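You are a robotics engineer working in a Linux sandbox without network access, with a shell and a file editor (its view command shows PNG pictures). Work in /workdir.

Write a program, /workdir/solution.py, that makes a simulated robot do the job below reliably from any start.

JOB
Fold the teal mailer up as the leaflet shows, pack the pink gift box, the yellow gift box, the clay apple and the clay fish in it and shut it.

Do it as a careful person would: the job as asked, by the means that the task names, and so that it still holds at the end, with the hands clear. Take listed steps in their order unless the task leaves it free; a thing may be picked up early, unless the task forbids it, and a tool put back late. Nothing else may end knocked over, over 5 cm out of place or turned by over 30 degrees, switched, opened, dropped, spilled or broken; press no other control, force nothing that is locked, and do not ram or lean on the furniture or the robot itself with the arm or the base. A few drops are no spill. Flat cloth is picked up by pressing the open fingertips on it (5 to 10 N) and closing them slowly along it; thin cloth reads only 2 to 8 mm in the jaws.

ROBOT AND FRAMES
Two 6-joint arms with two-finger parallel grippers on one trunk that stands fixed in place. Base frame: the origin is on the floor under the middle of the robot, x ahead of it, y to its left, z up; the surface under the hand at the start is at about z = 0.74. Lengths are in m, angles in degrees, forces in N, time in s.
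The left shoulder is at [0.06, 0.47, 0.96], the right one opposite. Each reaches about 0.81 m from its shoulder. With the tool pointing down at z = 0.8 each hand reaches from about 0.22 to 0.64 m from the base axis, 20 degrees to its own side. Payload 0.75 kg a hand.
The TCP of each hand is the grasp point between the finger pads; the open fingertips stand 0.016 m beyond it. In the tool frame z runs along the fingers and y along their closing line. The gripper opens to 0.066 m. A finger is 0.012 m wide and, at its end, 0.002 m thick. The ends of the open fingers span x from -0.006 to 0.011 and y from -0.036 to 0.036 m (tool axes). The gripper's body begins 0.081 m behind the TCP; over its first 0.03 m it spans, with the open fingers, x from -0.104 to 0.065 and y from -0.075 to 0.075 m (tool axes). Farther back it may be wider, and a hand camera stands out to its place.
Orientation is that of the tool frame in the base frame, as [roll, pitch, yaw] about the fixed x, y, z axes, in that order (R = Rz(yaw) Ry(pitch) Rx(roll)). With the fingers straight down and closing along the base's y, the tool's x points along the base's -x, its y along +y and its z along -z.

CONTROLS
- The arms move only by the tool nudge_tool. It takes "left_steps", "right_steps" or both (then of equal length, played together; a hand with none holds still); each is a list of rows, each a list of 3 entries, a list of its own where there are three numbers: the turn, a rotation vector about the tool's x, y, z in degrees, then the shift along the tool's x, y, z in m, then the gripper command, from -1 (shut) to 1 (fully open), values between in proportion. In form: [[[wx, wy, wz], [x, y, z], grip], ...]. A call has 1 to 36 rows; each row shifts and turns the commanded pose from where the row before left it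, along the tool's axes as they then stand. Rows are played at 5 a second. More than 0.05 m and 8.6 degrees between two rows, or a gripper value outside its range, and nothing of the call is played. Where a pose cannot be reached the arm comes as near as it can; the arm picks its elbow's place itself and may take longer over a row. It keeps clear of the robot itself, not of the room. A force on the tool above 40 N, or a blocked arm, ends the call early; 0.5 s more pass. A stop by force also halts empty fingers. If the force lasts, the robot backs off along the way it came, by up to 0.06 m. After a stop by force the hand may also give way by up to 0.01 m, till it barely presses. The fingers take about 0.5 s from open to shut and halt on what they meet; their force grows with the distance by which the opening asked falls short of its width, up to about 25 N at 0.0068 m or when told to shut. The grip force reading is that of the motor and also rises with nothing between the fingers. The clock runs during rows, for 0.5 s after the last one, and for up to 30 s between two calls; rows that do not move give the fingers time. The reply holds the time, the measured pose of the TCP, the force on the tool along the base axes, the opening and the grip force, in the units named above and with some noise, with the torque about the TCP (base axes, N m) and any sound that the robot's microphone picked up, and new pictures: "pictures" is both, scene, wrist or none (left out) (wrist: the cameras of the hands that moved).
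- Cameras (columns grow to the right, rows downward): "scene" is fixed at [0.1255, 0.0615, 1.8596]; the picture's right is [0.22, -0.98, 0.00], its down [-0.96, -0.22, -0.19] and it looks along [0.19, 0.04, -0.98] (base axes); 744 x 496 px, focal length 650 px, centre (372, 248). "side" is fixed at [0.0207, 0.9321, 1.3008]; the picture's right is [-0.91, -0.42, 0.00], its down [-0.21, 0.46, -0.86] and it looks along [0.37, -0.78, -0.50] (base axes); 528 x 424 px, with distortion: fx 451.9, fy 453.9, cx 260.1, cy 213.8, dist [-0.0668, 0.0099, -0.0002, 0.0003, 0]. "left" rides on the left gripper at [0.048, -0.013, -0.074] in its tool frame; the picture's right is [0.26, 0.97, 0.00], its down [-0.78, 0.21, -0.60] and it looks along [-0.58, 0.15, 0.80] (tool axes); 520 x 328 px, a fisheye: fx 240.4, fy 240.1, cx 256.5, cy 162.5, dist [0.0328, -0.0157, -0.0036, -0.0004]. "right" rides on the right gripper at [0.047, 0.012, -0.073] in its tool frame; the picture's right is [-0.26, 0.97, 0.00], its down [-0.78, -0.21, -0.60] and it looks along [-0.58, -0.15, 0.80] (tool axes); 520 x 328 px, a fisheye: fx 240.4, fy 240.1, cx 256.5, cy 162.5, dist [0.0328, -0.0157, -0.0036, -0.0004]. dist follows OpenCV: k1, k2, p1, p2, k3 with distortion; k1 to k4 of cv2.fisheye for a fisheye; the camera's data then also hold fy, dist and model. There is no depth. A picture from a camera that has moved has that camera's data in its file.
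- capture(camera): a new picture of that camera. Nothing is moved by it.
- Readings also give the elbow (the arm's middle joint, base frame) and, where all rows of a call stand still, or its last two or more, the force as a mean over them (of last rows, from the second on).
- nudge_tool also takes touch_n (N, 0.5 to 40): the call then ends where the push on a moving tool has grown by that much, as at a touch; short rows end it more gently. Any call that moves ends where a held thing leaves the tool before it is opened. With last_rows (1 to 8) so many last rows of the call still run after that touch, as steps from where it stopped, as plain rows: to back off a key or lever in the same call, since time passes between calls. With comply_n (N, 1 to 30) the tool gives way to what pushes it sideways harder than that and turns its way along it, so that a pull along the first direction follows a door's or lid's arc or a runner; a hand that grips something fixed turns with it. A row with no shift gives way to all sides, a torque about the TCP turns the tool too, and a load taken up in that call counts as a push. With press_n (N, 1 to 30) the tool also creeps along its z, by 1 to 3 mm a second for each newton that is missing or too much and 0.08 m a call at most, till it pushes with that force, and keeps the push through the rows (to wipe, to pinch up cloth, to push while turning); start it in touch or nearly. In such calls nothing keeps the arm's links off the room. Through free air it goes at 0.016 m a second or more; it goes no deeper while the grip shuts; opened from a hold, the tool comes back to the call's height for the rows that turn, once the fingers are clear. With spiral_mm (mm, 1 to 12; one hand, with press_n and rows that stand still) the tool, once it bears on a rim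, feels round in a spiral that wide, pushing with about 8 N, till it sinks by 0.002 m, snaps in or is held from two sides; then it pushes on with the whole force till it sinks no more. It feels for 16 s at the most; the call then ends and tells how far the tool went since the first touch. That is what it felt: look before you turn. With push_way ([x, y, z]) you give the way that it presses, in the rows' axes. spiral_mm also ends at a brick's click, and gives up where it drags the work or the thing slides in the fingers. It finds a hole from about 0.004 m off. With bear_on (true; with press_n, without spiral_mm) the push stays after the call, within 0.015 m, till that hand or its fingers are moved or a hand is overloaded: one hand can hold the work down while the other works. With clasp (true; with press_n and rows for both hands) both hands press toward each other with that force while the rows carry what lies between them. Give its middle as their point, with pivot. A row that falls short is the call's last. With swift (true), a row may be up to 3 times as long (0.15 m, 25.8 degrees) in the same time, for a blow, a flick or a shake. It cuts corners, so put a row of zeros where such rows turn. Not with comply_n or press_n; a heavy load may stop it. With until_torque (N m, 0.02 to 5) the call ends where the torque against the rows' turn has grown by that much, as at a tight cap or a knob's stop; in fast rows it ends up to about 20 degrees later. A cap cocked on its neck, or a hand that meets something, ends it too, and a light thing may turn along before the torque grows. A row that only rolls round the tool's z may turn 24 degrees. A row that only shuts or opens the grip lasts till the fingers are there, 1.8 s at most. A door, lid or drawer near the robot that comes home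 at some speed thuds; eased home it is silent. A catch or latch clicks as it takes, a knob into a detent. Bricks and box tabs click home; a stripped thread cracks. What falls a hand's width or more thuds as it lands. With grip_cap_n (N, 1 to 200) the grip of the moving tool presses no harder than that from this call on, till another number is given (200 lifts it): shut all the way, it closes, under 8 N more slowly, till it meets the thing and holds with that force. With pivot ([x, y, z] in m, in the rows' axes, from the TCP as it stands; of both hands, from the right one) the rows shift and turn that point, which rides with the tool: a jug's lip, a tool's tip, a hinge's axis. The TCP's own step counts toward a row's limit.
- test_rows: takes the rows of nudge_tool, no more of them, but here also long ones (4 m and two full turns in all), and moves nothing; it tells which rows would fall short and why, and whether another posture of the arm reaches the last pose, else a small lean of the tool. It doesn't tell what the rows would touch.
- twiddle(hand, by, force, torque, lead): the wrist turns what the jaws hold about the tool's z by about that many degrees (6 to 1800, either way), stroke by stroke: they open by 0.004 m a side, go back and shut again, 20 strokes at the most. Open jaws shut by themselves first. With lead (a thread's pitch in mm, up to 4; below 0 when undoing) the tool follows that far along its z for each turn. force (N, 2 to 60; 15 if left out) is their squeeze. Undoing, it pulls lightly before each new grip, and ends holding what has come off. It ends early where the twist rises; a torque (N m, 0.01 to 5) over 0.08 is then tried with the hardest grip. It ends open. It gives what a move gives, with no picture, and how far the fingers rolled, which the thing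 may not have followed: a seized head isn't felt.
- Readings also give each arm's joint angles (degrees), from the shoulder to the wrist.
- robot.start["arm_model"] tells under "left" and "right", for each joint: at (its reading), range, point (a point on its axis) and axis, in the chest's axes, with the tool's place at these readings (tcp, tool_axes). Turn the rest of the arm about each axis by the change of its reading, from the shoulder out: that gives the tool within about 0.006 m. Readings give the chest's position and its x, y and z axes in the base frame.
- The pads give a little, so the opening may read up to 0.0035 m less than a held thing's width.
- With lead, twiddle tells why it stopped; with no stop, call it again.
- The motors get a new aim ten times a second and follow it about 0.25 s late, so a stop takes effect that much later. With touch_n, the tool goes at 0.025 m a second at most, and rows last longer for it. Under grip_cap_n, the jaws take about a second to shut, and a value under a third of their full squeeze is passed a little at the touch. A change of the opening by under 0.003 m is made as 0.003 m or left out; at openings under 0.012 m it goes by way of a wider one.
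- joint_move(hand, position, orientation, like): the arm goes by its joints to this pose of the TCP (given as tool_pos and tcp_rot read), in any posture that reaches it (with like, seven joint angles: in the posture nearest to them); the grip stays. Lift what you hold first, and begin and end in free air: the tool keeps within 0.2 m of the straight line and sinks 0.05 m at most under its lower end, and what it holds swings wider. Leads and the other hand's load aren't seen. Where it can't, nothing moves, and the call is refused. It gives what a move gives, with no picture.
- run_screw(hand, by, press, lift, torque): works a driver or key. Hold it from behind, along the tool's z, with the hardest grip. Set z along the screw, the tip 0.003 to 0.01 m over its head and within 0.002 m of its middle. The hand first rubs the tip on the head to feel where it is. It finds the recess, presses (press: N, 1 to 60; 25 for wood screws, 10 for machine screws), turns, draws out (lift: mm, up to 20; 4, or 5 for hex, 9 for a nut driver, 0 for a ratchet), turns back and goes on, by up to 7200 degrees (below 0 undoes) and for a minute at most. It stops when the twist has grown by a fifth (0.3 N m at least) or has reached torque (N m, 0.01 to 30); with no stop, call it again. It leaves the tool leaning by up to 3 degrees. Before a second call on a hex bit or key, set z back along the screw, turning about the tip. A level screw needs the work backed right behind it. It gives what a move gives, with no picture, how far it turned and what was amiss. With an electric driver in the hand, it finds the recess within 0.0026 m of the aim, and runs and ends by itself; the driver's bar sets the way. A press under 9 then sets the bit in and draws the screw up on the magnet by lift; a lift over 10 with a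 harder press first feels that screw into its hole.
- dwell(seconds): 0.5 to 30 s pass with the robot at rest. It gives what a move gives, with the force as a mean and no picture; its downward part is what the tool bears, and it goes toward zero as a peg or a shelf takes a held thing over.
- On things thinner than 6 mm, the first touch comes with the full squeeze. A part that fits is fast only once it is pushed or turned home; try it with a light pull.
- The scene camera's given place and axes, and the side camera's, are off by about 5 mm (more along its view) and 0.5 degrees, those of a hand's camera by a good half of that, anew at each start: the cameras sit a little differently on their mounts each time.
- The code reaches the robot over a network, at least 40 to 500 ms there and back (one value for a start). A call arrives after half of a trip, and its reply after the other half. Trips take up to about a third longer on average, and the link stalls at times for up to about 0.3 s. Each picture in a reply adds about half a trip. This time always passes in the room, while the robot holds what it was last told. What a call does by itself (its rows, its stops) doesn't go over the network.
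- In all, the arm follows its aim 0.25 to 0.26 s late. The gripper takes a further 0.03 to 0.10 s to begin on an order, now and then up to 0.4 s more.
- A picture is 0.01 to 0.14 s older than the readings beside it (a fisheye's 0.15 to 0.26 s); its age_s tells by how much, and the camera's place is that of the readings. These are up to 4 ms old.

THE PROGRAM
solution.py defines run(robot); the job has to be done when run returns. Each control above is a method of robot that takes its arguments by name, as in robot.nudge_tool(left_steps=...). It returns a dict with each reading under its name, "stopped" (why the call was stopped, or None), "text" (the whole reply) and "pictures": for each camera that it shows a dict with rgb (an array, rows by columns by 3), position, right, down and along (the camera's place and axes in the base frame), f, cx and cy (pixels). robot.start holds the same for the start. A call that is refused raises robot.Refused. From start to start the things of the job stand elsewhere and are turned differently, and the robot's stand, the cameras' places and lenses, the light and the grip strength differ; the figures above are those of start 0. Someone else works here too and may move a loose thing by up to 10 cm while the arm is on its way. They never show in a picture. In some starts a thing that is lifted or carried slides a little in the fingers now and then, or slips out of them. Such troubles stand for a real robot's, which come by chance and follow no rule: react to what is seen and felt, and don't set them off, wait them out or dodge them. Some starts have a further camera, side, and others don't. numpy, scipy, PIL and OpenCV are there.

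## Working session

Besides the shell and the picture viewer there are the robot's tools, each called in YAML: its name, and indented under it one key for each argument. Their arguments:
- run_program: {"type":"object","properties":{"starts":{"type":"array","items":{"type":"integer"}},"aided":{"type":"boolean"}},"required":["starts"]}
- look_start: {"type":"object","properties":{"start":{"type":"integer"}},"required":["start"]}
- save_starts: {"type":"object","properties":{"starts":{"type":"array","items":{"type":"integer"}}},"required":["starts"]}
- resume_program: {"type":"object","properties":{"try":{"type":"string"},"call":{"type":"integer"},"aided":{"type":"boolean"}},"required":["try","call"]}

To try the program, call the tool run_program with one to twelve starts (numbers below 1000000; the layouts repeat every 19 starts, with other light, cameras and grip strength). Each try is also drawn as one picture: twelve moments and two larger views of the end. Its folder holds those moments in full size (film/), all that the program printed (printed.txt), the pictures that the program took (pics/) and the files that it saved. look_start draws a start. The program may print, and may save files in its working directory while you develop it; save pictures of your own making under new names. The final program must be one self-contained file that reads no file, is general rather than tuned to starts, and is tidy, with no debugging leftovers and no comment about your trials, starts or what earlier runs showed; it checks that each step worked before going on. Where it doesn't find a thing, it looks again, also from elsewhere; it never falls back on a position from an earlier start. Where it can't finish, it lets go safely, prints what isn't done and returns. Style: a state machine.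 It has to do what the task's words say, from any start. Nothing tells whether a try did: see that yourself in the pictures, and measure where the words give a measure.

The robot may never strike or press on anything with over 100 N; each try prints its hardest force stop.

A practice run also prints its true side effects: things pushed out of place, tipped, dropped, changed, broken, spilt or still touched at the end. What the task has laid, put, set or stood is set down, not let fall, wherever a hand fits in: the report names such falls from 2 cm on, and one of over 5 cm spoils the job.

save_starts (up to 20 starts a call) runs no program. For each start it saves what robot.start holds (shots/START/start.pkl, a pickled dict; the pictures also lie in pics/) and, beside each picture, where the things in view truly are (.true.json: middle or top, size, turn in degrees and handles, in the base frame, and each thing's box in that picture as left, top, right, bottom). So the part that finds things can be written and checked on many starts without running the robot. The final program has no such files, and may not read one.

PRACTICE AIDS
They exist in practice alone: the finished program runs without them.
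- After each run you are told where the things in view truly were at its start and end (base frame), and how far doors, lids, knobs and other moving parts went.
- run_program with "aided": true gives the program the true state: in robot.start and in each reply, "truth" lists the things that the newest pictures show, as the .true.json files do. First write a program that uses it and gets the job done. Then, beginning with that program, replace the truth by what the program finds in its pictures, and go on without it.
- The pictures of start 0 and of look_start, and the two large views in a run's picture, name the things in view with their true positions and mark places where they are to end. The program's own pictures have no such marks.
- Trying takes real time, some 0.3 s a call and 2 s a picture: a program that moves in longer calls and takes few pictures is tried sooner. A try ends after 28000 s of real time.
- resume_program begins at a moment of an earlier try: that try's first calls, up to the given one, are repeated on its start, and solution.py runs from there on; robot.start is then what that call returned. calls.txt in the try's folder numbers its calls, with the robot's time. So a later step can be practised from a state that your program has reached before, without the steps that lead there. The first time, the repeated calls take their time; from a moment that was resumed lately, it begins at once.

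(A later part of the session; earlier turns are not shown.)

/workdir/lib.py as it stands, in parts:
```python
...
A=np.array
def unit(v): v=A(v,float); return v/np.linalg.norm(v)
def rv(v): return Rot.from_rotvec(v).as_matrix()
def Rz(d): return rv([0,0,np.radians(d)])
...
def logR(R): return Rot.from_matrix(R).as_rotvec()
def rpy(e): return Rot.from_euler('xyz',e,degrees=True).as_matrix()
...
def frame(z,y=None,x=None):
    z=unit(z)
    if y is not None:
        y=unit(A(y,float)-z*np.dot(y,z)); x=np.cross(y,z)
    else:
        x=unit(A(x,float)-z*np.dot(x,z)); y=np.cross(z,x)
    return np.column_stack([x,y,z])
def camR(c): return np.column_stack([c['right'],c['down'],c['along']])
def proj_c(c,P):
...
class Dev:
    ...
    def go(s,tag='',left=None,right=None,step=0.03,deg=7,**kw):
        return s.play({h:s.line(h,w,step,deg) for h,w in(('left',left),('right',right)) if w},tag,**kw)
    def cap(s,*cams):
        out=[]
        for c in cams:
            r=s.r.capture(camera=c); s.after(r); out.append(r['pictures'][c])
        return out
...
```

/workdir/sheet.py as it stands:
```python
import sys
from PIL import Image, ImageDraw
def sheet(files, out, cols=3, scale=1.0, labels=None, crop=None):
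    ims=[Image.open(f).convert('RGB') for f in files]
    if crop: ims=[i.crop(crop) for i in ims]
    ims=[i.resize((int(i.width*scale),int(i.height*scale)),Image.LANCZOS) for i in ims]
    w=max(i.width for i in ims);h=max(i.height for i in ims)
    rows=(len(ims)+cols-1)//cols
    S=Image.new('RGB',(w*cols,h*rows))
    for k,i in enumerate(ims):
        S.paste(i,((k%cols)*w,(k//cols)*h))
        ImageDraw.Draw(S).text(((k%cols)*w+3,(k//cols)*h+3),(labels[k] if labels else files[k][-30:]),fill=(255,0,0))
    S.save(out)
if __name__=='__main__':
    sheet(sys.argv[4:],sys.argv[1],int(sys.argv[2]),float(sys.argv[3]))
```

run_program:
  starts: [5]
  aided: true

```text
start 5: the program ran to its end; ended at 69 s after 43 calls; force stops 8, the hardest at 50 N; side effects: none; picture: runs/004_start5/film.png
truly, at the start (base frame, m): teal mailer middle [0.337, 0.062, 0.741], turned -95.0 degrees; pink gift box middle [0.441, -0.215, 0.749], turned 115.0 degrees; teal mailer inside top [0.341, 0.062, 0.743], turned -95.0 degrees; yellow gift box middle [0.326, -0.275, 0.749], turned -135.0 degrees; clay apple middle [0.236, 0.359, 0.749], turned 95.0 degrees; clay fish middle [0.346, 0.36, 0.75], turned -124.0 degrees; teal mailer right wall top middle [0.323, -0.093, 0.741], turned to 0.0 degrees (shut 90.0, open 0.0); teal mailer right inner wall middle [0.321, -0.125, 0.741], turned to 0.0 degrees (shut 90.0, open 0.0); teal mailer right outer wall middle [0.326, -0.06, 0.741], turned to -0.0 degrees (shut 90.0, open 0.0); teal mailer right back ear middle [0.414, -0.061, 0.741], turned to 0.0 degrees (shut 90.0, open 0.0); teal mailer right front ear middle [0.24, -0.046, 0.741], turned to -0.0 degrees (shut 90.0, open 0.0); teal mailer right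 lid wing middle [0.504, -0.056, 0.741], turned to 0.0 degrees (shut 90.0, open 0.0); teal mailer back wall middle [0.425, 0.055, 0.741], turned to -0.0 degrees (shut 90.0, open 0.0); teal mailer front wall middle [0.249, 0.07, 0.741], turned to 0.0 degrees (shut 90.0, open 0.0); teal mailer left inner wall middle [0.353, 0.25, 0.741], turned to 0.0 degrees (shut 90.0, open 0.0); teal mailer left wall top middle [0.35, 0.218, 0.741], turned to 0.0 degrees (shut 90.0, open 0.0)
truly, at the end (base frame, m): teal mailer middle [0.339, 0.059, 0.742], turned -95.0 degrees; pink gift box middle [0.441, -0.215, 0.749], turned 115.0 degrees; teal mailer inside top [0.343, 0.059, 0.743], turned -95.0 degrees; yellow gift box middle [0.337, -0.234, 0.749], turned -144.0 degrees; clay apple middle [0.236, 0.359, 0.749], turned 95.0 degrees; clay fish middle [0.346, 0.36, 0.75], turned -124.0 degrees; teal mailer left outer wall middle [0.349, 0.182, 0.742], turned to 0.0 degrees (shut 90.0, open 0.0); teal mailer back wall middle [0.427, 0.052, 0.741], turned to -0.0 degrees (shut 90.0, open 0.0); teal mailer left back ear middle [0.435, 0.168, 0.742], turned to 0.0 degrees (shut 90.0, open 0.0); teal mailer right inner wall middle [0.323, -0.128, 0.742], turned to -0.0 degrees (shut 90.0, open 0.0); teal mailer left wall top middle [0.351, 0.215, 0.742], turned to -0.0 degrees (shut 90.0, open 0.0); teal mailer front wall middle [0.251, 0.067, 0.742], turned to 0.0 degrees (shut 90.0, open 0.0); teal mailer right wall top middle [0.326, -0.096, 0.742], turned to -0.0 degrees (shut 90.0, open 0.0); teal mailer left front ear middle [0.261, 0.182, 0.742], turned to 0.0 degrees (shut 90.0, open 0.0); teal mailer right outer wall middle [0.328, -0.063, 0.742], turned to 0.0 degrees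 (shut 90.0, open 0.0); teal mailer left inner wall middle [0.354, 0.247, 0.742], turned to -0.0 degrees (shut 90.0, open 0.0)
truly, parts that move: teal mailer right wall top turns from 90 (shut) to 0 (open) degrees: 0 at the start, 0 to 0 on the way, -0 at the end; teal mailer right inner wall turns from 90 (shut) to 0 (open) degrees: 0 at the start, 0 to 0 on the way, -0 at the end; teal mailer right outer wall turns from 90 (shut) to 0 (open) degrees: -0 at the start, -0 to -0 on the way, 0 at the end; teal mailer right back ear turns from 90 (shut) to 0 (open) degrees: 0 at the start, 0 to 0 on the way, 0 at the end; teal mailer right front ear turns from 90 (shut) to 0 (open) degrees: -0 at the start, -0 to -0 on the way, 0 at the end; teal mailer right lid wing turns from 90 (shut) to 0 (open) degrees: 0 at the start, 0 to 0 on the way, 0 at the end; teal mailer back wall turns from 90 (shut) to 0 (open) degrees: -0 at the start, -0 to -0 on the way, -0 at the end; teal mailer front wall turns from 90 (shut) to 0 (open) degrees: 0 at the start, 0 to 0 on the way, 0 at the end
```

```bash
cd /workdir; cat > lg <<'E'
#!/bin/bash
r=$(ls -d /workdir/runs/${1:-}* | tail -1); echo $r; cat $r/log.txt | cut -c1-${2:-260}; tail -5 $r/printed.txt
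E
cat > pv <<'E'
#!/bin/bash
# pv cam cols scale [run] [from] [to]
r=$(ls -d /workdir/runs/${4:-}* | tail -1)
cd $r/pics; python3 /workdir/sheet.py /workdir/view/$1.png $2 $3 $(ls *_$1.png | sed -n "${5:-2},${6:-\$}p")
E
chmod +x lg pv; ./lg; ./pv side 4 0.9; ./pv right 4 0.9
```

```text
/workdir/runs/004_start5
1 a t=3 L e[4.0, -0.5, 7.4] r[0.0, -0.8, -0.2] F[0, 0, 2] w0.0 R e[4.7, 4.6, 5.1] r[0.6, -0.7, 0.1] F[1, 1, 3] w0.0 | M[0.337, 0.062, 0.741] y-95 t0  
5 dn t=6 L e[4.0, -0.8, 5.9] r[-0.2, -0.9, -0.0] F[3, -2, 3] w0.0 R e[-0.6, 1.3, 3.9] r[0.2, -0.0, -0.1] F[-3, -2, 5] w0.0 | M[0.337, 0.062, 0.741] y-95 t0  
6 dn t=7 L e[2.3, 0.6, 3.4] r[0.2, -0.4, -0.1] F[-2, 1, 4] w0.0 R e[-1.7, 1.1, 4.5] r[0.2, 0.1, 0.1] F[-4, -2, 5] w0.0 | M[0.337, 0.062, 0.741] y-95 t0  
7 dn t=8 L e[1.9, 1.3, 3.0] r[0.2, -0.4, 0.0] F[-2, 3, 4] w0.0 R e[1.7, 1.3, 12.2] r[0.8, 0.2, -1.1] F[-12, -9, 33] w0.0 | M[0.337, 0.062, 0.741] y-95 t0  
8 dn t=9 L e[0.0, 0.0, 0.0] r[0.0, 0.0, 0.0] F[1, -1, -4] w0.0 R e[0.0, 0.0, 0.0] r[0.0, 0.0, 0.0] F[1, 2, 4] w0.0 | M[0.337, 0.062, 0.741] y-95 t0  ['stops so far: 1, the hardest at 45 N', 'stopped in row 3 (right hand): the force on the tool passed its limit
STOPPED stopped in row 3 (right hand): the force on the tool passed its limit at 45 N (the readings are from after the stop); the commanded pose is now the measured one
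9 dn t=11 L e[0.0, 0.0, 0.0] r[0.0, 0.0, 0.0] F[0, -1, 1] w0.0 R e[0.0, 0.0, 0.0] r[0.0, 0.0, 0.0] F[-2, -1, 7] w0.0 | M[0.339, 0.059, 0.741] y-95 t0  ['stops so far: 2, the hardest at 50 N', 'stopped in row 5 (right hand): the force on the tool passed its lim
STOPPED stopped in row 5 (right hand): the force on the tool passed its limit at 50 N (the readings are from after the stop); the commanded pose is now the measured one
10 in t=13 R e[0.0, 0.0, 0.0] r[0.0, 0.0, 0.0] F[-2, 0, 6] w0.0 | M[0.338, 0.06, 0.741] y-95 t0  ['stops so far: 3, the hardest at 50 N', 'stopped in row 6 (right hand): the force on the tool passed its limit at 44 N (the readings are from after the stop); the
STOPPED stopped in row 6 (right hand): the force on the tool passed its limit at 44 N (the readings are from after the stop); the commanded pose is now the measured one
12 in t=15 R e[0.0, 0.0, 0.0] r[0.0, 0.0, 0.0] F[-2, 0, 6] w0.0 | M[0.339, 0.06, 0.741] y-95 t0  ['stops so far: 4, the hardest at 50 N', 'stopped in row 8 (right hand): the force on the tool passed its limit at 44 N (the readings are from after the stop); the
STOPPED stopped in row 8 (right hand): the force on the tool passed its limit at 44 N (the readings are from after the stop); the commanded pose is now the measured one
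14 in t=18 R e[0.0, 0.0, 0.0] r[0.0, 0.0, 0.0] F[-1, -2, 6] w0.0 | M[0.339, 0.059, 0.742] y-95 t0  ['stops so far: 5, the hardest at 50 N', 'stopped in row 9 (right hand): the force on the tool passed its limit at 43 N (the readings are from after the stop); t
STOPPED stopped in row 9 (right hand): the force on the tool passed its limit at 43 N (the readings are from after the stop); the commanded pose is now the measured one
16 in t=20 R e[0.0, 0.0, 0.0] r[0.0, 0.0, 0.0] F[-1, 0, 4] w0.0 | M[0.339, 0.059, 0.742] y-95 t0  ['stops so far: 6, the hardest at 50 N', 'stopped in row 9 (right hand): the force on the tool passed its limit at 42 N (the readings are from after the stop); th
STOPPED stopped in row 9 (right hand): the force on the tool passed its limit at 42 N (the readings are from after the stop); the commanded pose is now the measured one
18 up t=23 R e[0.0, 0.0, 0.0] r[0.0, 0.0, 0.0] F[-1, 0, 2] w0.0 | M[0.339, 0.059, 0.742] y-95 t0  ['stops so far: 7, the hardest at 50 N', 'stopped in row 9 (right hand): the force on the tool passed its limit at 48 N (the readings are from after the stop); th
STOPPED stopped in row 9 (right hand): the force on the tool passed its limit at 48 N (the readings are from after the stop); the commanded pose is now the measured one
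21 up t=26 R e[0.0, 0.0, 0.0] r[0.0, 0.0, 0.0] F[-3, -1, 4] w0.0 | M[0.339, 0.059, 0.742] y-95 t0  ['stops so far: 8, the hardest at 50 N', 'stopped in row 10 (right hand): the force on the tool passed its limit at 40 N (the readings are from after the stop); 
STOPPED stopped in row 10 (right hand): the force on the tool passed its limit at 40 N (the readings are from after the stop); the commanded pose is now the measured one
24 up t=29 R e[3.9, 0.9, 4.1] r[0.5, -0.5, -0.1] F[2, 2, 2] w0.0 | M[0.339, 0.059, 0.742] y-95 t0  ['stops so far: 8, the hardest at 50 N']
27 up t=31 R e[-2.0, -4.8, -7.4] r[-0.8, 1.0, -0.2] F[0, -2, -6] w0.0 | M[0.339, 0.059, 0.742] y-95 t0  ['stops so far: 8, the hardest at 50 N']
30 up t=33 R e[-2.7, -6.2, -9.3] r[-1.0, 0.8, -0.2] F[-2, -3, -7] w0.0 | M[0.339, 0.059, 0.742] y-95 t0  ['stops so far: 8, the hardest at 50 N']
33 up t=36 R e[-0.9, -6.9, -8.8] r[-1.0, 0.9, -0.2] F[-2, -3, -6] w0.0 | M[0.339, 0.059, 0.742] y-95 t0  ['stops so far: 8, the hardest at 50 N']
36 up t=39 R e[1.4, -4.3, -0.0] r[-0.0, 0.2, -0.3] F[-4, -6, 4] w0.0 | M[0.339, 0.059, 0.742] y-95 t0  ['stops so far: 8, the hardest at 50 N']
39 off t=42 R e[-0.7, -0.1, -4.4] r[-0.4, 0.4, -0.2] F[4, 5, -6] w0.0 | M[0.339, 0.059, 0.742] y-95 t0  ['stops so far: 8, the hardest at 50 N']
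41 dwell t=48 | M[0.339, 0.059, 0.742] y-95 t0  ['stops so far: 8, the hardest at 50 N']
42 dwell t=68 | M[0.339, 0.059, 0.742] y-95 t0  ['stops so far: 8, the hardest at 50 N']
```

```bash
cd /workdir; cat > vis.py <<'E'
from lib import *
from scipy.ndimage import map_coordinates
from scipy.optimize import least_squares
TH=0.003
HALF=[(11,-117.5),(90,-117.5),(90,-116),(120,-113.5),(144,-99.5),(144,-65),None,(146,-60),(152.3,-60),None,(153,-56),(215.7,-53),(215.7,-44),None,(215.7,-18),(215.7,18),None,(215.7,44),(215.7,53),(153,56),None,(152.3,60),(146,60),None,(144,65),(144,99.5),(120,113.5),(90,116),None,
(92,123.5),(102,129.7),(114,140.6),(124,155.4),(132,169.6),(132,208.6),(83,225.4),None,(77,235),(77,266),(75,275),(67,283.5),(57,285.8),(0,285.8)]
def outline(ds=4):
    P=[];N=[];I=[]
    for sg in(1,-1):
        for i,(a,b) in enumerate(zip(HALF,HALF[1:])):
            if a is None or b is None: continue
            a,b=A(a,float),A(b,float); L=np.linalg.norm(b-a)
            if L<5: continue
            t=(b-a)/L; n=max(1,int((L-3)/ds))
            for k in range(n):
                P.append((a+t*(1.5+(L-3)*(k+.5)/n))*[sg,1]); N.append(A([t[1],-t[0]])*[sg,1]); I.append(i)
    return np.c_[A(P)/1e3,np.zeros(len(P))],np.c_[A(N),np.zeros(len(N))],A(I)
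OP,ON,OI=outline()
def tealness(rgb):
    f=cv2.GaussianBlur(rgb.astype(np.float32),(0,0),0.8); r,g,b=f[...,0],f[...,1],f[...,2]
    return ((g+b)/2-r)/((g+b)/2+r+25)
def edges(c,T,pc,Rc,reach):
    """pc,Rc camera in the mailer frame"""
    P=OP.copy(); P[:,2]=np.where(((pc-P)*ON).sum(1)>0,0,TH)
    X=(P-pc)@Rc; a=proj_c(c,X); tn=proj_c(c,(P+np.cross([0,0,1],ON)*1e-3-pc)@Rc)-a; b=proj_c(c,(P+ON*1e-3-pc)@Rc)-a
    n=np.c_[tn[:,1],-tn[:,0]]; n/=np.linalg.norm(n,axis=1)[:,None]; n*=np.sign((n*b).sum(1))[:,None]
    H,Wd=T.shape; s=np.arange(-reach-4,reach+4.01,0.5); q=a[:,None]+n[:,None]*s[None,:,None]-0.5
    t=map_coordinates(T,[q[...,1],q[...,0]],order=1,cval=0); R=map_coordinates(c['rgb'][...,0].astype(np.float32),[q[...,1],q[...,0]],order=1,cval=0)
    k=np.arange(8,len(s)-8); ok=(t[:,k-6]>0.13)&(t[:,k+6]<0.04)&(R[:,k+6]>R[:,k-6]+35)&(R[:,k+6]>70)
    sc=np.where(ok,(R[:,k+2]-R[:,k-2])/(1+(s[k]/(reach+1))**2),0); j=k[sc.argmax(1)]; good=(sc.max(1)>10)&(X[:,2]>0.01)
    i=np.arange(len(j)); w=np.stack([R[i,j+m] for m in range(-6,7)],1); g=np.maximum(np.diff(w,axis=1),0)**2
    off=s[j]+(g*(np.arange(-5.5,6)*.5)).sum(1)/(g.sum(1)+1e-9)
    return P[good],(a+n*off[:,None])[good],n[good],np.flatnonzero(good)
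def fitcam(c,pc,Rc,reaches=(30,20,12,6,3,3),dbg=None):
    T=tealness(c['rgb'])
    for reach in reaches:
        P,q,n,idx=edges(c,T,pc,Rc,reach)
        if len(P)<15: return None
        f=lambda x:np.r_[((proj_c(c,(P-pc-x[:3])@(rv(x[3:])@Rc))-q)*n).sum(1),x[:3]*reach*10,x[3:]*reach]
        r=least_squares(f,np.zeros(6),loss='soft_l1' if reach>6 else 'cauchy',f_scale=max(0.5,reach/6),x_scale=[.01]*3+[.05]*3); x=r.x; pc=pc+x[:3]; Rc=rv(x[3:])@Rc
    e=r.fun[:len(P)]
    return dict(p=pc,R=Rc,n=len(P),rms=np.sqrt(np.mean(np.minimum(e*e,4))),P=P,q=q,nn=n,idx=idx,e=e,J=r.jac[:len(P)])
E
cat > solution.py <<'E'
import sys; sys.path.insert(0,'/workdir')
from lib import *
def run(robot):
    d=Dev(robot)
    o,M=d.M(); rng=np.random.default_rng(1); data=[]
    W=lambda u,v,z:o+M@A([u,v,z])/1e3
    for h,ot,sg in(('right','left',1),('left','right',-1)):
        d.go('park',**{ot:[([0.3,0.45*sg,1.05],frame([0,0,-1],y=[0,1,0]))]})
        for i in range(24):
            P=W(sg*rng.uniform(0,170),rng.uniform(-60,80),rng.uniform(60,130))
            z=unit([rng.uniform(-.3,.5),sg*rng.uniform(0.1,.8),-1])
            R=frame(z,y=Rz(sg*rng.uniform(-20,110))@[0,1,0])
            r=d.go('v',**{h:[(P,R,1 if i%6 else -1)]*1}); r=d.go('w',**{h:[(None,)]*2})
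            c=d.cap(h)[0]; data.append((h,d.last,c))
    pickle.dump((robot.start,data),open('data.pkl','wb'))
E
```

```text
(no output)
```

run_program:
  starts: [5,14]
  aided: true

```text
start 5: the program ran to its end; ended at 165 s after 146 calls; force stops 0; side effects: none; picture: runs/005_start5/film.png
truly, at the start (base frame, m): teal mailer middle [0.337, 0.062, 0.741], turned -95.0 degrees; pink gift box middle [0.441, -0.215, 0.749], turned 115.0 degrees; teal mailer inside top [0.341, 0.062, 0.743], turned -95.0 degrees; yellow gift box middle [0.326, -0.275, 0.749], turned -135.0 degrees; clay apple middle [0.236, 0.359, 0.749], turned 95.0 degrees; clay fish middle [0.346, 0.36, 0.75], turned -124.0 degrees; teal mailer right wall top middle [0.323, -0.093, 0.741], turned to 0.0 degrees (shut 90.0, open 0.0); teal mailer right inner wall middle [0.321, -0.125, 0.741], turned to 0.0 degrees (shut 90.0, open 0.0); teal mailer right outer wall middle [0.326, -0.06, 0.741], turned to -0.0 degrees (shut 90.0, open 0.0); teal mailer right back ear middle [0.414, -0.061, 0.741], turned to 0.0 degrees (shut 90.0, open 0.0); teal mailer right front ear middle [0.24, -0.046, 0.741], turned to -0.0 degrees (shut 90.0, open 0.0); teal mailer right lid wing middle [0.504, -0.056, 0.741], turned to 0.0 degrees (shut 90.0, open 0.0); teal mailer back wall middle [0.425, 0.055, 0.741], turned to -0.0 degrees (shut 90.0, open 0.0); teal mailer front wall middle [0.249, 0.07, 0.741], turned to 0.0 degrees (shut 90.0, open 0.0); teal mailer left inner wall middle [0.353, 0.25, 0.741], turned to 0.0 degrees (shut 90.0, open 0.0); teal mailer left wall top middle [0.35, 0.218, 0.741], turned to 0.0 degrees (shut 90.0, open 0.0)
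truly, at the end (base frame, m): teal mailer middle [0.337, 0.062, 0.741], turned -95.0 degrees; pink gift box middle [0.441, -0.215, 0.749], turned 115.0 degrees; teal mailer inside top [0.341, 0.062, 0.743], turned -95.0 degrees; yellow gift box middle [0.326, -0.275, 0.749], turned -135.0 degrees; clay apple middle [0.236, 0.359, 0.749], turned 95.0 degrees; clay fish middle [0.346, 0.36, 0.75], turned -124.0 degrees; teal mailer left back ear middle [0.433, 0.171, 0.741], turned to 0.0 degrees (shut 90.0, open 0.0); teal mailer left outer wall middle [0.347, 0.185, 0.741], turned to -0.0 degrees (shut 90.0, open 0.0); teal mailer left wall top middle [0.35, 0.218, 0.741], turned to 0.0 degrees (shut 90.0, open 0.0); teal mailer back wall middle [0.425, 0.055, 0.741], turned to -0.0 degrees (shut 90.0, open 0.0); teal mailer left inner wall middle [0.353, 0.25, 0.741], turned to 0.0 degrees (shut 90.0, open 0.0); teal mailer left lid wing middle [0.521, 0.151, 0.741], turned to 0.0 degrees (shut 90.0, open 0.0); teal mailer lid middle [0.511, 0.048, 0.741], turned to -0.0 degrees (shut 90.0, open 0.0); teal mailer left front ear middle [0.26, 0.186, 0.741], turned to -0.0 degrees (shut 90.0, open 0.0); teal mailer front wall middle [0.249, 0.07, 0.741], turned to 0.0 degrees (shut 90.0, open 0.0); teal mailer tuck flap middle [0.594, 0.041, 0.741], turned to -0.0 degrees (shut 90.0, open 0.0)
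truly, parts that move: teal mailer right wall top turns from 90 (shut) to 0 (open) degrees: 0 at the start, 0 to 0 on the way, 0 at the end; teal mailer right inner wall turns from 90 (shut) to 0 (open) degrees: 0 at the start, 0 to 0 on the way, 0 at the end; teal mailer right outer wall turns from 90 (shut) to 0 (open) degrees: -0 at the start, -0 to -0 on the way, -0 at the end; teal mailer right back ear turns from 90 (shut) to 0 (open) degrees: 0 at the start, 0 to 0 on the way, 0 at the end; teal mailer right front ear turns from 90 (shut) to 0 (open) degrees: -0 at the start, -0 to -0 on the way, -0 at the end; teal mailer right lid wing turns from 90 (shut) to 0 (open) degrees: 0 at the start, 0 to 0 on the way, 0 at the end; teal mailer back wall turns from 90 (shut) to 0 (open) degrees: -0 at the start, -0 to -0 on the way, -0 at the end; teal mailer front wall turns from 90 (shut) to 0 (open) degrees: 0 at the start, 0 to 0 on the way, 0 at the end

start 14: the program ran to its end; ended at 195 s after 146 calls; force stops 0; side effects: none; picture: runs/005_start14/film.png
truly, at the start (base frame, m): teal mailer middle [0.339, 0.064, 0.741], turned -83.0 degrees; pink gift box middle [0.525, -0.199, 0.749], turned 72.0 degrees; teal mailer inside top [0.343, 0.064, 0.743], turned -83.0 degrees; yellow gift box middle [0.371, -0.387, 0.749], turned -4.0 degrees; clay apple middle [0.308, 0.327, 0.749], turned -77.0 degrees; clay fish middle [0.536, 0.374, 0.75], turned 1.0 degrees; teal mailer left back ear middle [0.413, 0.189, 0.741], turned to 0.0 degrees (shut 90.0, open 0.0); teal mailer left inner wall middle [0.318, 0.251, 0.741], turned to 0.0 degrees (shut 90.0, open 0.0); teal mailer left wall top middle [0.321, 0.219, 0.741],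 turned to 0.0 degrees (shut 90.0, open 0.0); teal mailer left outer wall middle [0.325, 0.186, 0.741], turned to -0.0 degrees (shut 90.0, open 0.0); teal mailer left lid wing middle [0.503, 0.187, 0.741], turned to 0.0 degrees (shut 90.0, open 0.0); teal mailer right front ear middle [0.266, -0.062, 0.741], turned to -0.0 degrees (shut 90.0, open 0.0); teal mailer right outer wall middle [0.353, -0.059, 0.741], turned to -0.0 degrees (shut 90.0, open 0.0); teal mailer right wall top middle [0.357, -0.091, 0.741], turned to 0.0 degrees (shut 90.0, open 0.0); teal mailer back wall middle [0.427, 0.074, 0.741], turned to -0.0 degrees (shut 90.0, open 0.0); teal mailer right inner wall middle [0.36, -0.123, 0.741], turned to 0.0 degrees (shut 90.0, open 0.0)
truly, at the end (base frame, m): teal mailer middle [0.339, 0.064, 0.741], turned -83.0 degrees; pink gift box middle [0.525, -0.199, 0.749], turned 72.0 degrees; teal mailer inside top [0.343, 0.064, 0.743], turned -83.0 degrees; yellow gift box middle [0.371, -0.387, 0.749], turned -4.0 degrees; clay apple middle [0.308, 0.327, 0.749], turned -77.0 degrees; clay fish middle [0.536, 0.374, 0.75], turned 1.0 degrees; teal mailer left back ear middle [0.413, 0.189, 0.741], turned to 0.0 degrees (shut 90.0, open 0.0); teal mailer left outer wall middle [0.325, 0.186, 0.741], turned to -0.0 degrees (shut 90.0, open 0.0); teal mailer left wall top middle [0.321, 0.219, 0.741], turned to 0.0 degrees (shut 90.0, open 0.0); teal mailer back wall middle [0.427, 0.074, 0.741], turned to -0.0 degrees (shut 90.0, open 0.0); teal mailer left inner wall middle [0.318, 0.251, 0.741], turned to 0.0 degrees (shut 90.0, open 0.0); teal mailer left lid wing middle [0.503, 0.187, 0.741], turned to 0.0 degrees (shut 90.0, open 0.0); teal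 mailer left front ear middle [0.239, 0.169, 0.741], turned to -0.0 degrees (shut 90.0, open 0.0); teal mailer lid middle [0.513, 0.084, 0.741], turned to -0.0 degrees (shut 90.0, open 0.0); teal mailer front wall middle [0.251, 0.054, 0.741], turned to 0.0 degrees (shut 90.0, open 0.0); teal mailer right back ear middle [0.439, -0.042, 0.741], turned to 0.0 degrees (shut 90.0, open 0.0)
truly, parts that move: teal mailer left back ear turns from 90 (shut) to 0 (open) degrees: 0 at the start, 0 to 0 on the way, 0 at the end; teal mailer left inner wall turns from 90 (shut) to 0 (open) degrees: 0 at the start, 0 to 0 on the way, 0 at the end; teal mailer left wall top turns from 90 (shut) to 0 (open) degrees: 0 at the start, 0 to 0 on the way, 0 at the end; teal mailer left outer wall turns from 90 (shut) to 0 (open) degrees: -0 at the start, -0 to -0 on the way, -0 at the end; teal mailer left lid wing turns from 90 (shut) to 0 (open) degrees: 0 at the start, 0 to 0 on the way, 0 at the end; teal mailer right front ear turns from 90 (shut) to 0 (open) degrees: -0 at the start, -0 to -0 on the way, -0 at the end; teal mailer right outer wall turns from 90 (shut) to 0 (open) degrees: -0 at the start, -0 to -0 on the way, -0 at the end; teal mailer right wall top turns from 90 (shut) to 0 (open) degrees: 0 at the start, 0 to 0 on the way, 0 at the end
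```

```bash
cd /workdir; cat > an1.py <<'E'
from vis import *
import sys
run=sys.argv[1]
st,data=pickle.load(open(f'runs/{run}/data.pkl','rb'))
m=[t for t in st['truth'] if t['name']=='teal mailer'][0]; o=A(m['centre'])*[1,1,0]+[0,0,.74]; M=Rz(m['yaw'])
ims=[];out=[]
for h,l,c in data:
    pc=M.T@(c['position']-o); Rc=M.T@camR(c)
    f=fitcam(c,pc,Rc)
    im=c['rgb'].copy()
    if f:
        p,R=A(l[h+'_tool_pos']),rpy(l[h+'_tcp_rot'])
        dR=M@f['R']@camR(c).T; tp=o+M@f['p']+dR@(p-c['position'])
        print(h[0],f['n'],'%.2f'%f['rms'],'dtcp',np.round((tp-p)*1e3,1),'drot',np.round(np.degrees(logR(dR)),1),np.round(l[h+'_joint angles']).astype(int))
        for a in proj_c(c,(OP-f['p'])@f['R']): cv2.circle(im,(int(a[0]),int(a[1])),1,(255,255,0),-1)
        for a in f['q']: cv2.circle(im,(int(a[0]),int(a[1])),1,(255,0,0),-1)
        out.append((h,l,c,f))
    ims.append(im)
pickle.dump((st,o,M,out),open(f'runs/{run}/fit.pkl','wb'))
cv2.imwrite('view/a.png',np.vstack([np.hstack(ims[i:i+3]) for i in (0,3,24)])[:,:,::-1])
E
python3 an1.py 005_start5; python3 an1.py 005_start14 | awk 'NR%3==0'
```

```text
r 117 0.24 dtcp [-5.1  4.2 -4.3] drot [ 1.4 -0.3 -3.1] [ 56  36   0  90 -22  28  38]
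r 188 0.12 dtcp [-6.7 -0.7 -7.2] drot [-2.3  1.  -3.1] [ 43  29   0 102  46  47 -42]
r 139 0.19 dtcp [-4.4  1.7 -5.7] drot [-0.6 -1.1 -4.2] [54 44  0 67  4 57 19]
r 129 0.14 dtcp [-3.1 -1.7 -7.3] drot [-1.   0.1 -3.7] [ 58  38   0  79  21  48 -61]
r 234 0.32 dtcp [-2.9 -1.6 -6. ] drot [-1.3 -0.8 -3.9] [ 46  31   0  91  14  54 -69]
r 196 0.22 dtcp [-4.5  1.3 -5.2] drot [ 1.1  0.6 -2.7] [ 65  24   0 108 -11  17 -20]
r 97 0.17 dtcp [-5.  -1.8 -8.6] drot [-1.9  0.5 -3.7] [ 52  48   0  63  32  58 -57]
r 195 0.25 dtcp [-4.5  0.7 -6.3] drot [-0.1  0.2 -3.4] [ 57  24   0 102  16  32 -33]
r 139 0.17 dtcp [-3.1  0.5 -4.9] drot [ 1.  -1.  -3.6] [ 60  43   0  67 -12  50 -16]
r 167 0.27 dtcp [-7.3  4.6 -5.4] drot [ 1.1  0.9 -2.6] [ 67  28   0 101 -17  14  37]
r 180 0.23 dtcp [-6.9  4.3 -5.2] drot [ 0.7  1.  -2.8] [ 66  28   0 103   4  14  39]
r 158 0.18 dtcp [-4.1  3.2 -4.8] drot [ 1.7 -1.1 -3.4] [ 65  38   0  76 -24  48  37]
r 138 0.20 dtcp [-5.  -1.2 -7.8] drot [-2.2  0.9 -3.4] [ 43  27   0 102  43  49 -88]
r 165 0.24 dtcp [-7.   2.1 -4.9] drot [-1.9  1.2 -3.4] [39 30  0 96 42 45  4]
r 255 0.26 dtcp [-4.7  1.5 -5.9] drot [-1.7 -0.1 -3.6] [ 54  22   0 103  26  47  16]
r 183 0.26 dtcp [-4.5  0.1 -6.1] drot [-2.4 -0.4 -3.7] [52 33  0 90 26 57  4]
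r 149 0.19 dtcp [-5.7  2.8 -5.5] drot [ 0.6  0.5 -3.2] [58 38  0 84  6 26 14]
r 161 0.23 dtcp [-5.4  2.  -5.4] drot [-1.2  0.4 -3.5] [ 45  24   0 102  30  41  18]
r 137 0.30 dtcp [-3.8 -1.8 -6.7] drot [-1.7 -0.2 -3.7] [ 48  27   0 102  27  50 -50]
r 202 0.19 dtcp [-5.3  1.  -6.2] drot [-0.5  0.7 -3.1] [ 56  24   0 111  38  24 -19]
r 165 0.18 dtcp [-5.7  2.2 -5.2] drot [-1.3  0.1 -3.9] [47 33  0 85 21 48  5]
r 161 0.19 dtcp [-4.6  0.1 -7.1] drot [-0.9 -0.5 -3.9] [61 43  0 72 13 52 -2]
r 220 0.27 dtcp [-3.9  1.5 -5.2] drot [ 0.5  0.6 -3.1] [ 47  19   0 113  20  20 -65]
r 142 0.30 dtcp [-4.1  2.8 -5.2] drot [-0.3 -0.6 -3.6] [55 32  0 96  6 38 52]
l 102 0.21 dtcp [1.7 7.4 4.9] drot [-5.   5.7 11. ] [ 41  22   0 116  27  16  13]
l 216 0.28 dtcp [-2.9 17.2 -1.5] drot [-4.5  4.1 12.1] [ 44  12   0 130 -24  17  -8]
l 98 1.57 dtcp [90.6  1.1 40.7] drot [ 9.7 16.6 -5.6] [ 56  22   0 116 -21  16 -30]
l 187 0.20 dtcp [2.4 8.5 6.3] drot [-3.7  5.4 10.7] [ 35  23   0 106  26  44 -85]
l 149 0.32 dtcp [ 0.4  4.6 10.6] drot [-4.3  6.5  9.6] [ 38  30   0  92  33  45 -16]
l 70 1.36 dtcp [-59.9 -39.7  30.3] drot [ 1.9  3.7 14.7] [ 38  27   0 118  78  26 -54]
l 79 1.00 dtcp [-5.3 14.4 -3.3] drot [-4.8  3.9 10.7] [ 51  18   0 123 -36  24  63]
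l 111 1.05 dtcp [11.   9.4 -5.6] drot [-5.9  4.5  8.5] [ 28   4   0 136  62  28 -89]
l 81 1.54 dtcp [-40.6  -3.7  20.3] drot [5.5 1.8 2.8] [ 41  30   0 102  22  35 -19]
l 158 0.37 dtcp [5.4 8.8 7.1] drot [-3.2  6.9 10.6] [ 48  21   0 115  50  28 -57]
l 178 0.28 dtcp [ 5.   2.8 12.1] drot [-4.6  5.5 10.2] [ 25  21   0 113  47  45 -24]
l 172 0.33 dtcp [ 0.9 14.1  1.4] drot [-5.   6.5 10.1] [ 47  28   0  99  10  24 -20]
l 83 1.19 dtcp [ 72.2 -53.2  43. ] drot [23.9 18.4 -0.8] [ 59  24   0 102  -3  40 -42]
l 139 0.22 dtcp [-0.7  9.1  1.7] drot [-4.4  5.7 10.9] [ 54  26   0 106  -6  25  59]
l 139 0.23 dtcp [ 4.5 14.   2.3] drot [-2.9  6.2 11.4] [ 55  25   0 111  17  23 -62]
l 136 0.28 dtcp [8.5 8.6 9.2] drot [-6.   5.1 10.5] [ 25  15   0 127  80  24 -33]
l 146 0.25 dtcp [-1.7  8.1  2.8] drot [-3.7  5.8 11.1] [ 54  27   0 107   2  28  37]
l 175 0.19 dtcp [3.  5.7 5.8] drot [-4.1  6.5 10.9] [ 53  13   0 124  25  17  44]
l 126 0.20 dtcp [-4.7 -0.3  6. ] drot [-3.7  5.  10.8] [45 30  0 96  6 49 51]
l 155 0.25 dtcp [ 0.3 10.1  0.2] drot [-4.7  5.5 11.1] [ 56  22   0 113 -24  21  91]
l 65 1.28 dtcp [-13.9   1.4  12.3] drot [-1.9  4.6  4.6] [ 52  15   0 132 -77   4 120]
l 128 0.27 dtcp [-0.5  6.7  2.3] drot [-5.1  5.9 10.3] [ 53  31   0  94 -10  33  86]
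l 137 0.25 dtcp [ 7.8 -2.4 15. ] drot [-4.   5.5 10.6] [ 27  29   0 106  42  50  29]
l 82 1.40 dtcp [ 3.5 20.6 -2.6] drot [-4.6  3.2  1.4] [ 40  26   0 116  52  10 -81]
r 130 0.19 dtcp [ 6.  -1.1 -5.2] drot [-2.7 -0.6  3.4] [54 49  0 59  5 61 19]
r 192 0.21 dtcp [ 2.7  1.  -6.3] drot [-2.8 -1.   3.9] [ 61  24   0 107  -5  18 -30]
r 131 0.20 dtcp [ 5.2  0.4 -4.5] drot [-3.1 -1.   2.9] [ 60  47   0  60 -11  54 -17]
r 122 0.18 dtcp [ 9.  -0.5 -2.4] drot [-3.3 -1.4  2.5] [ 64  40   0  72 -23  49  35]
r 242 0.29 dtcp [ 4.3 -1.8 -6.6] drot [-1.6 -0.2  4.4] [ 49  25   0 100  26  50  12]
r 149 0.27 dtcp [ 2.8 -0.6 -7.3] drot [-1.8 -0.4  4.4] [43 30  0 93 28 45 19]
r 159 0.19 dtcp [ 3.1  0.9 -5.9] drot [-2.4 -0.5  4. ] [46 38  0 76 20 51  6]
r 130 0.37 dtcp [ 6.9 -3.6 -6.1] drot [-2.6 -0.5  4. ] [52 35  0 90  7 41 50]
l 155 0.15 dtcp [-4.6  3.2  5.1] drot [-0.6 -0.9 -1.7] [ 57  22   0 116 -21  16 -28]
l 154 0.24 dtcp [-11.8   5.4   0.4] drot [ 0.7 -1.5 -0.9] [ 39  25   0 122  81  26 -57]
l 173 0.32 dtcp [-9.1  4.2  3.7] drot [-0.1 -1.6 -1.1] [ 42  28   0 106  23  33 -20]
l 153 0.27 dtcp [-7.6  5.7  2.5] drot [-0.3 -1.7 -1.3] [ 46  27   0 102  13  23 -24]
l 128 0.17 dtcp [-1.4  5.   3.8] drot [-0.5 -1.4 -1.3] [ 56  26   0 110  16  24 -60]
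l 191 0.24 dtcp [-11.6  -3.8   5.7] drot [-0.6 -1.8 -1.1] [ 55  13   0 123  22  16  50]
l 190 0.27 dtcp [-19.    0.6  -0.9] drot [ 0.5  0.4 -2.1] [  55   12    0  138 -137    7  176]
l 167 0.18 dtcp [-6.5  9.4  0.4] drot [ 1.2 -1.4 -0.8] [  40   21    0  124   82   10 -118]
```

View /workdir/view/a.png

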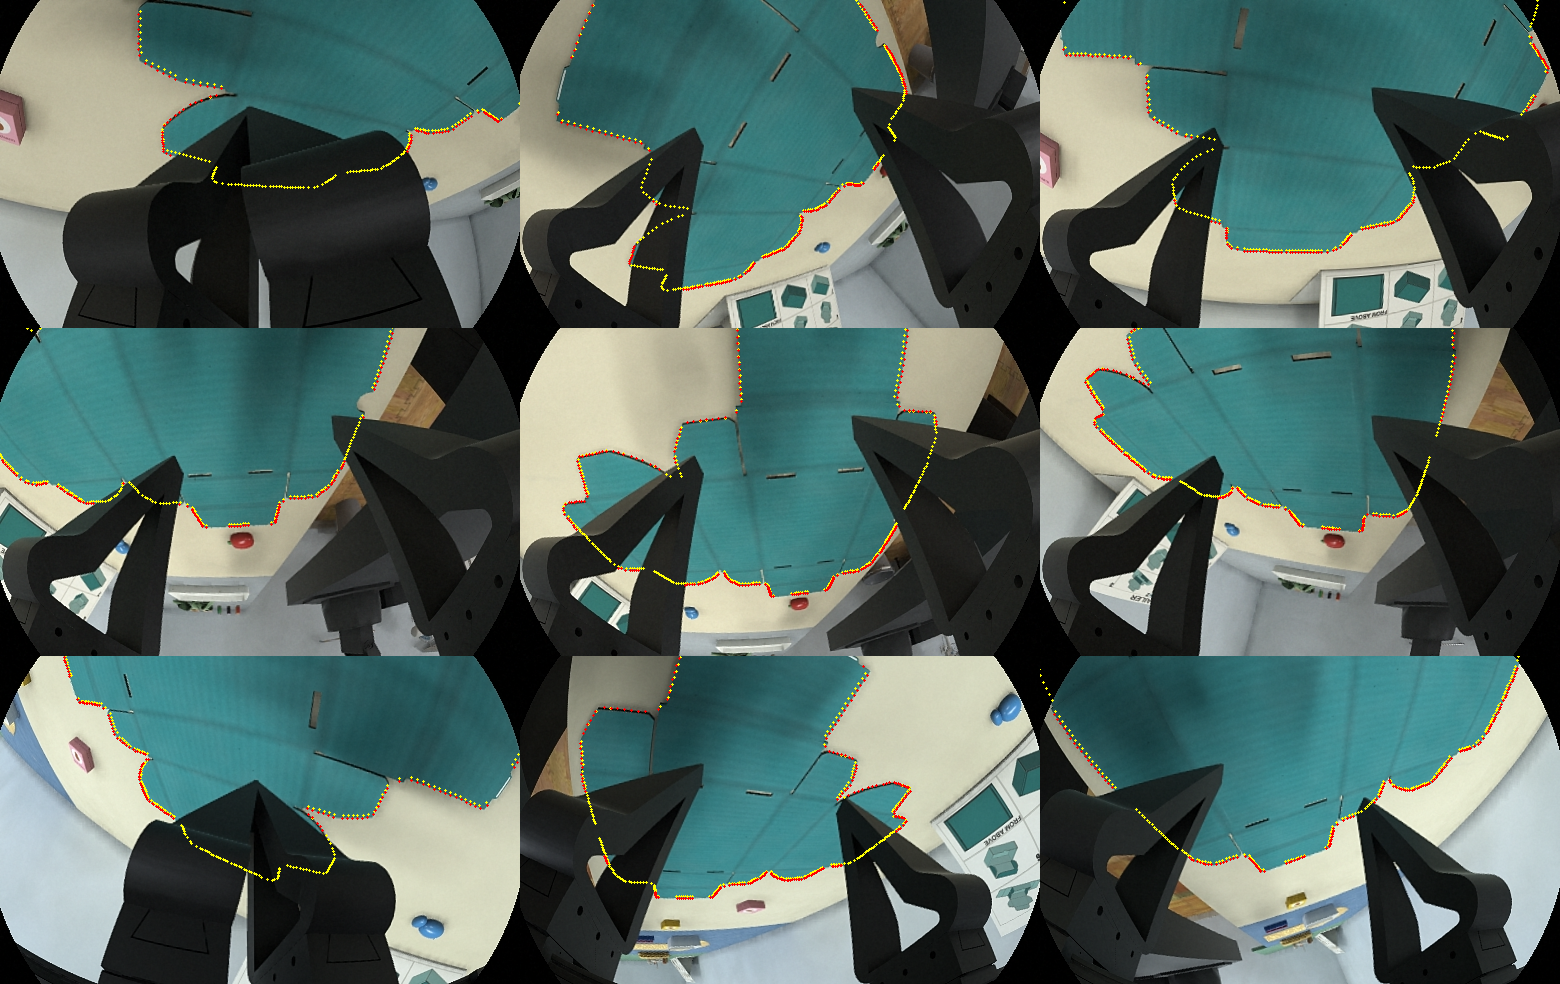

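```bash
cd /workdir; cat > kin.py <<'E'
from lib import *
J6=[0,1,3,4,5,6]
class Kin:
    def __init__(s,start,h):
        m=start['arm_model'][h]; s.at=np.radians(m['at'])[J6]; s.pt=A(m['point'])[J6]+[0,0,.96]; s.ax=A([unit(a) for a in A(m['axis'])[J6]])
        s.p0=A(m['tcp'])+[0,0,.96]; s.R0=Rot.from_matrix(A(m['tool_axes']).T).as_matrix(); s.rng=np.radians(m['range'])[J6]
    def fk(s,q):
        R=np.eye(3); t=np.zeros(3); P=[];X=[]; Rs=Rot.from_rotvec(s.ax*(q-s.at)[:,None]).as_matrix()
        for i in range(6):
            P.append(R@s.pt[i]+t); X.append(R@s.ax[i]); t=t+R@(s.pt[i]-Rs[i]@s.pt[i]); R=R@Rs[i]
        return R@s.p0+t,R@s.R0,A(P),A(X)
    def grav(s,q):
        p,R,P,X=s.fk(q)
        cs=[P[0],(P[1]*.3+P[2]*.7),(P[2]*.4+P[3]*.6),(P[3]+P[4])/2,(P[4]*.3+P[5]*.7),p+R@[-0.01,0,-0.1]]; ms=[0,.8,.32,.41,.12,.5]
        return A([sum(X[i]@np.cross(cs[j]-P[i],[0,0,-9.81*ms[j]]) for j in range(i,6)) for i in range(6)])
    def ik(s,p,R,q,n=30):
        q=q.copy()
        for _ in range(n):
            a,B,P,X=s.fk(q); e=np.r_[p-a,0.2*logR(R@B.T)]
            if np.abs(e).max()<1e-5: break
            J=np.vstack([np.cross(X,a-P).T,0.2*X.T]); d=np.linalg.solve(J.T@J+1e-5*np.eye(6),J.T@e); q=np.clip(q+d*min(1,0.4/np.abs(d).max()),s.rng[:,0],s.rng[:,1])
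        return q,np.linalg.norm(e)
E
cat > an2.py <<'E'
from vis import *
from kin import *
import sys
np.set_printoptions(linewidth=200,suppress=True,precision=2)
for run in sys.argv[1:]:
  st,o,M,out=pickle.load(open(f'runs/{run}/fit.pkl','rb'))
  for h in('right','left'):
    K=Kin(st,h); D=[x for x in out if x[0]==h and x[3]['rms']<0.4]
    Q=[np.radians(x[1][h+'_joint angles'])[J6] for x in D]; G=[K.grav(q) for q in Q]
    fe=[(np.linalg.norm(K.fk(q)[0]-x[1][h+'_tool_pos'])*1e3) for q,x in zip(Q,D)]
    print(run,h,'fk err',np.round(np.max(fe),1))
    def res(x,mode):
        e=[]
        for (hh,l,c,f),q,g in zip(D,Q,G):
            p,R=A(l[h+'_tool_pos']),rpy(l[h+'_tcp_rot']); a,B,_,_=K.fk(q)
            dq=x[:6]+(mode>0)*x[15:21]*g+(mode>1)*x[21:27]*np.tanh(g/0.03)
            a2,B2,_,_=K.fk(q+dq); dR=B2@B.T; p2=a2+dR@(p-a); R2=dR@R
            pc=p2+R2@(R.T@(c['position']-p)+x[6:9]); Rc=R2@rv(x[9:12])@R.T@camR(c)
            M2=rv([0,0,x[14]])@M; tp=o+np.r_[x[12:14],0]+M2@f['p']; tR=M2@f['R']
            d=tR@Rc.T
            e.append(np.r_[(tp+d@(p2-pc)-p2)*1e3,np.degrees(logR(d))*3])
        return A(e)
    for mode in(0,1,2):
        sg=np.r_[[.05]*6,[.003]*3,[.005]*3,.0005,.0005,.005,[.02]*6,[.01]*6]
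        r=least_squares(lambda x:np.r_[res(x,mode).ravel(),0.5*x/sg],np.zeros(27),x_scale=sg); x=r.x; e=res(x,mode)
        print(' ',mode,'rms',e.std(0)/[1,1,1,3,3,3],'off',np.degrees(x[:6]),'cam',x[6:9]*1e3,np.degrees(x[9:12]))
        if mode: print('       flex',np.degrees(x[15:21]),'lash',np.degrees(x[21:27]))
E
python3 an2.py 005_start5 005_start14
```

```text
005_start5 right fk err 0.8
  0 rms [0.44 0.53 0.52 0.14 0.08 0.08] off [ 0.7   0.42 -0.12 -1.87 -0.49  4.99] cam [2.84 1.7  2.24] [ 0.29 -0.26  0.06]
  1 rms [0.37 0.49 0.54 0.12 0.09 0.09] off [ 0.72  0.43 -0.59 -1.97 -0.61  5.1 ] cam [2.8  1.68 2.6 ] [ 0.26 -0.23  0.05]
       flex [ 0.   -0.02  0.21 -0.32  0.35 -0.15] lash [0. 0. 0. 0. 0. 0.]
  2 rms [0.37 0.49 0.54 0.12 0.09 0.09] off [ 0.72  0.42 -0.59 -1.97 -0.61  5.11] cam [2.79 1.68 2.58] [ 0.26 -0.23  0.05]
       flex [ 0.   -0.02  0.22 -0.2   0.36 -0.01] lash [ 0.    0.02 -0.02 -0.03 -0.01 -0.04]
005_start5 left fk err 0.8
  0 rms [0.32 0.56 0.42 0.12 0.11 0.1 ] off [-2.34 -0.83  0.86  6.52  0.29  5.32] cam [ 5.34 -1.64 -0.81] [ 0.36  0.29 -0.05]
  1 rms [0.31 0.56 0.4  0.12 0.12 0.09] off [-2.35 -1.04  0.72  6.57  0.27  5.29] cam [ 5.3  -1.68 -0.7 ] [ 0.36  0.29 -0.05]
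       flex [-0.    0.02  0.09  0.33 -0.12 -0.34] lash [0. 0. 0. 0. 0. 0.]
  2 rms [0.3  0.55 0.4  0.12 0.12 0.07] off [-2.35 -0.97  0.67  6.59  0.26  5.31] cam [ 5.3  -1.71 -0.77] [ 0.36  0.29 -0.05]
       flex [ 0.    0.02  0.1   1.01 -0.01 -0.01] lash [ 0.   -0.04  0.03 -0.11 -0.03 -0.12]
005_start14 right fk err 0.8
  0 rms [0.5  0.56 0.48 0.1  0.1  0.08] off [ 0.07  0.43 -0.49 -1.85  2.13 -1.78] cam [-3.67 -0.17  3.38] [-0.08 -0.23 -0.03]
  1 rms [0.53 0.56 0.32 0.11 0.1  0.08] off [ 0.07  1.   -0.52 -1.84  2.17 -1.85] cam [-3.64 -0.11  2.74] [-0.07 -0.21 -0.03]
       flex [ 0.   -0.06 -0.05 -0.35 -0.15 -0.11] lash [0. 0. 0. 0. 0. 0.]
  2 rms [0.53 0.55 0.32 0.11 0.1  0.07] off [ 0.07  0.96 -0.47 -1.85  2.16 -1.85] cam [-3.65 -0.1   2.71] [-0.07 -0.21 -0.03]
       flex [-0.   -0.06 -0.06 -0.19 -0.23 -0.01] lash [ 0.    0.04 -0.02 -0.03  0.02 -0.03]
005_start14 left fk err 0.9
  0 rms [0.34 0.57 0.34 0.11 0.07 0.09] off [ 0.76 -0.36  0.29 -0.91 -1.2  -0.97] cam [ 7.87  0.52 -4.18] [ 0.32  0.03 -0.01]
  1 rms [0.35 0.53 0.32 0.11 0.06 0.08] off [ 0.76 -0.48  0.09 -0.87 -1.25 -0.99] cam [ 7.83  0.52 -4.08] [ 0.32  0.03 -0.01]
       flex [-0.    0.01  0.14  0.43 -0.09 -0.43] lash [0. 0. 0. 0. 0. 0.]
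  2 rms [0.34 0.52 0.32 0.11 0.07 0.08] off [ 0.76 -0.45  0.06 -0.87 -1.25 -0.98] cam [ 7.82  0.51 -4.1 ] [ 0.32  0.03 -0.02]
       flex [-0.    0.01  0.14  0.5   0.04  0.01] lash [-0.   -0.02  0.   -0.02 -0.03 -0.09]
```

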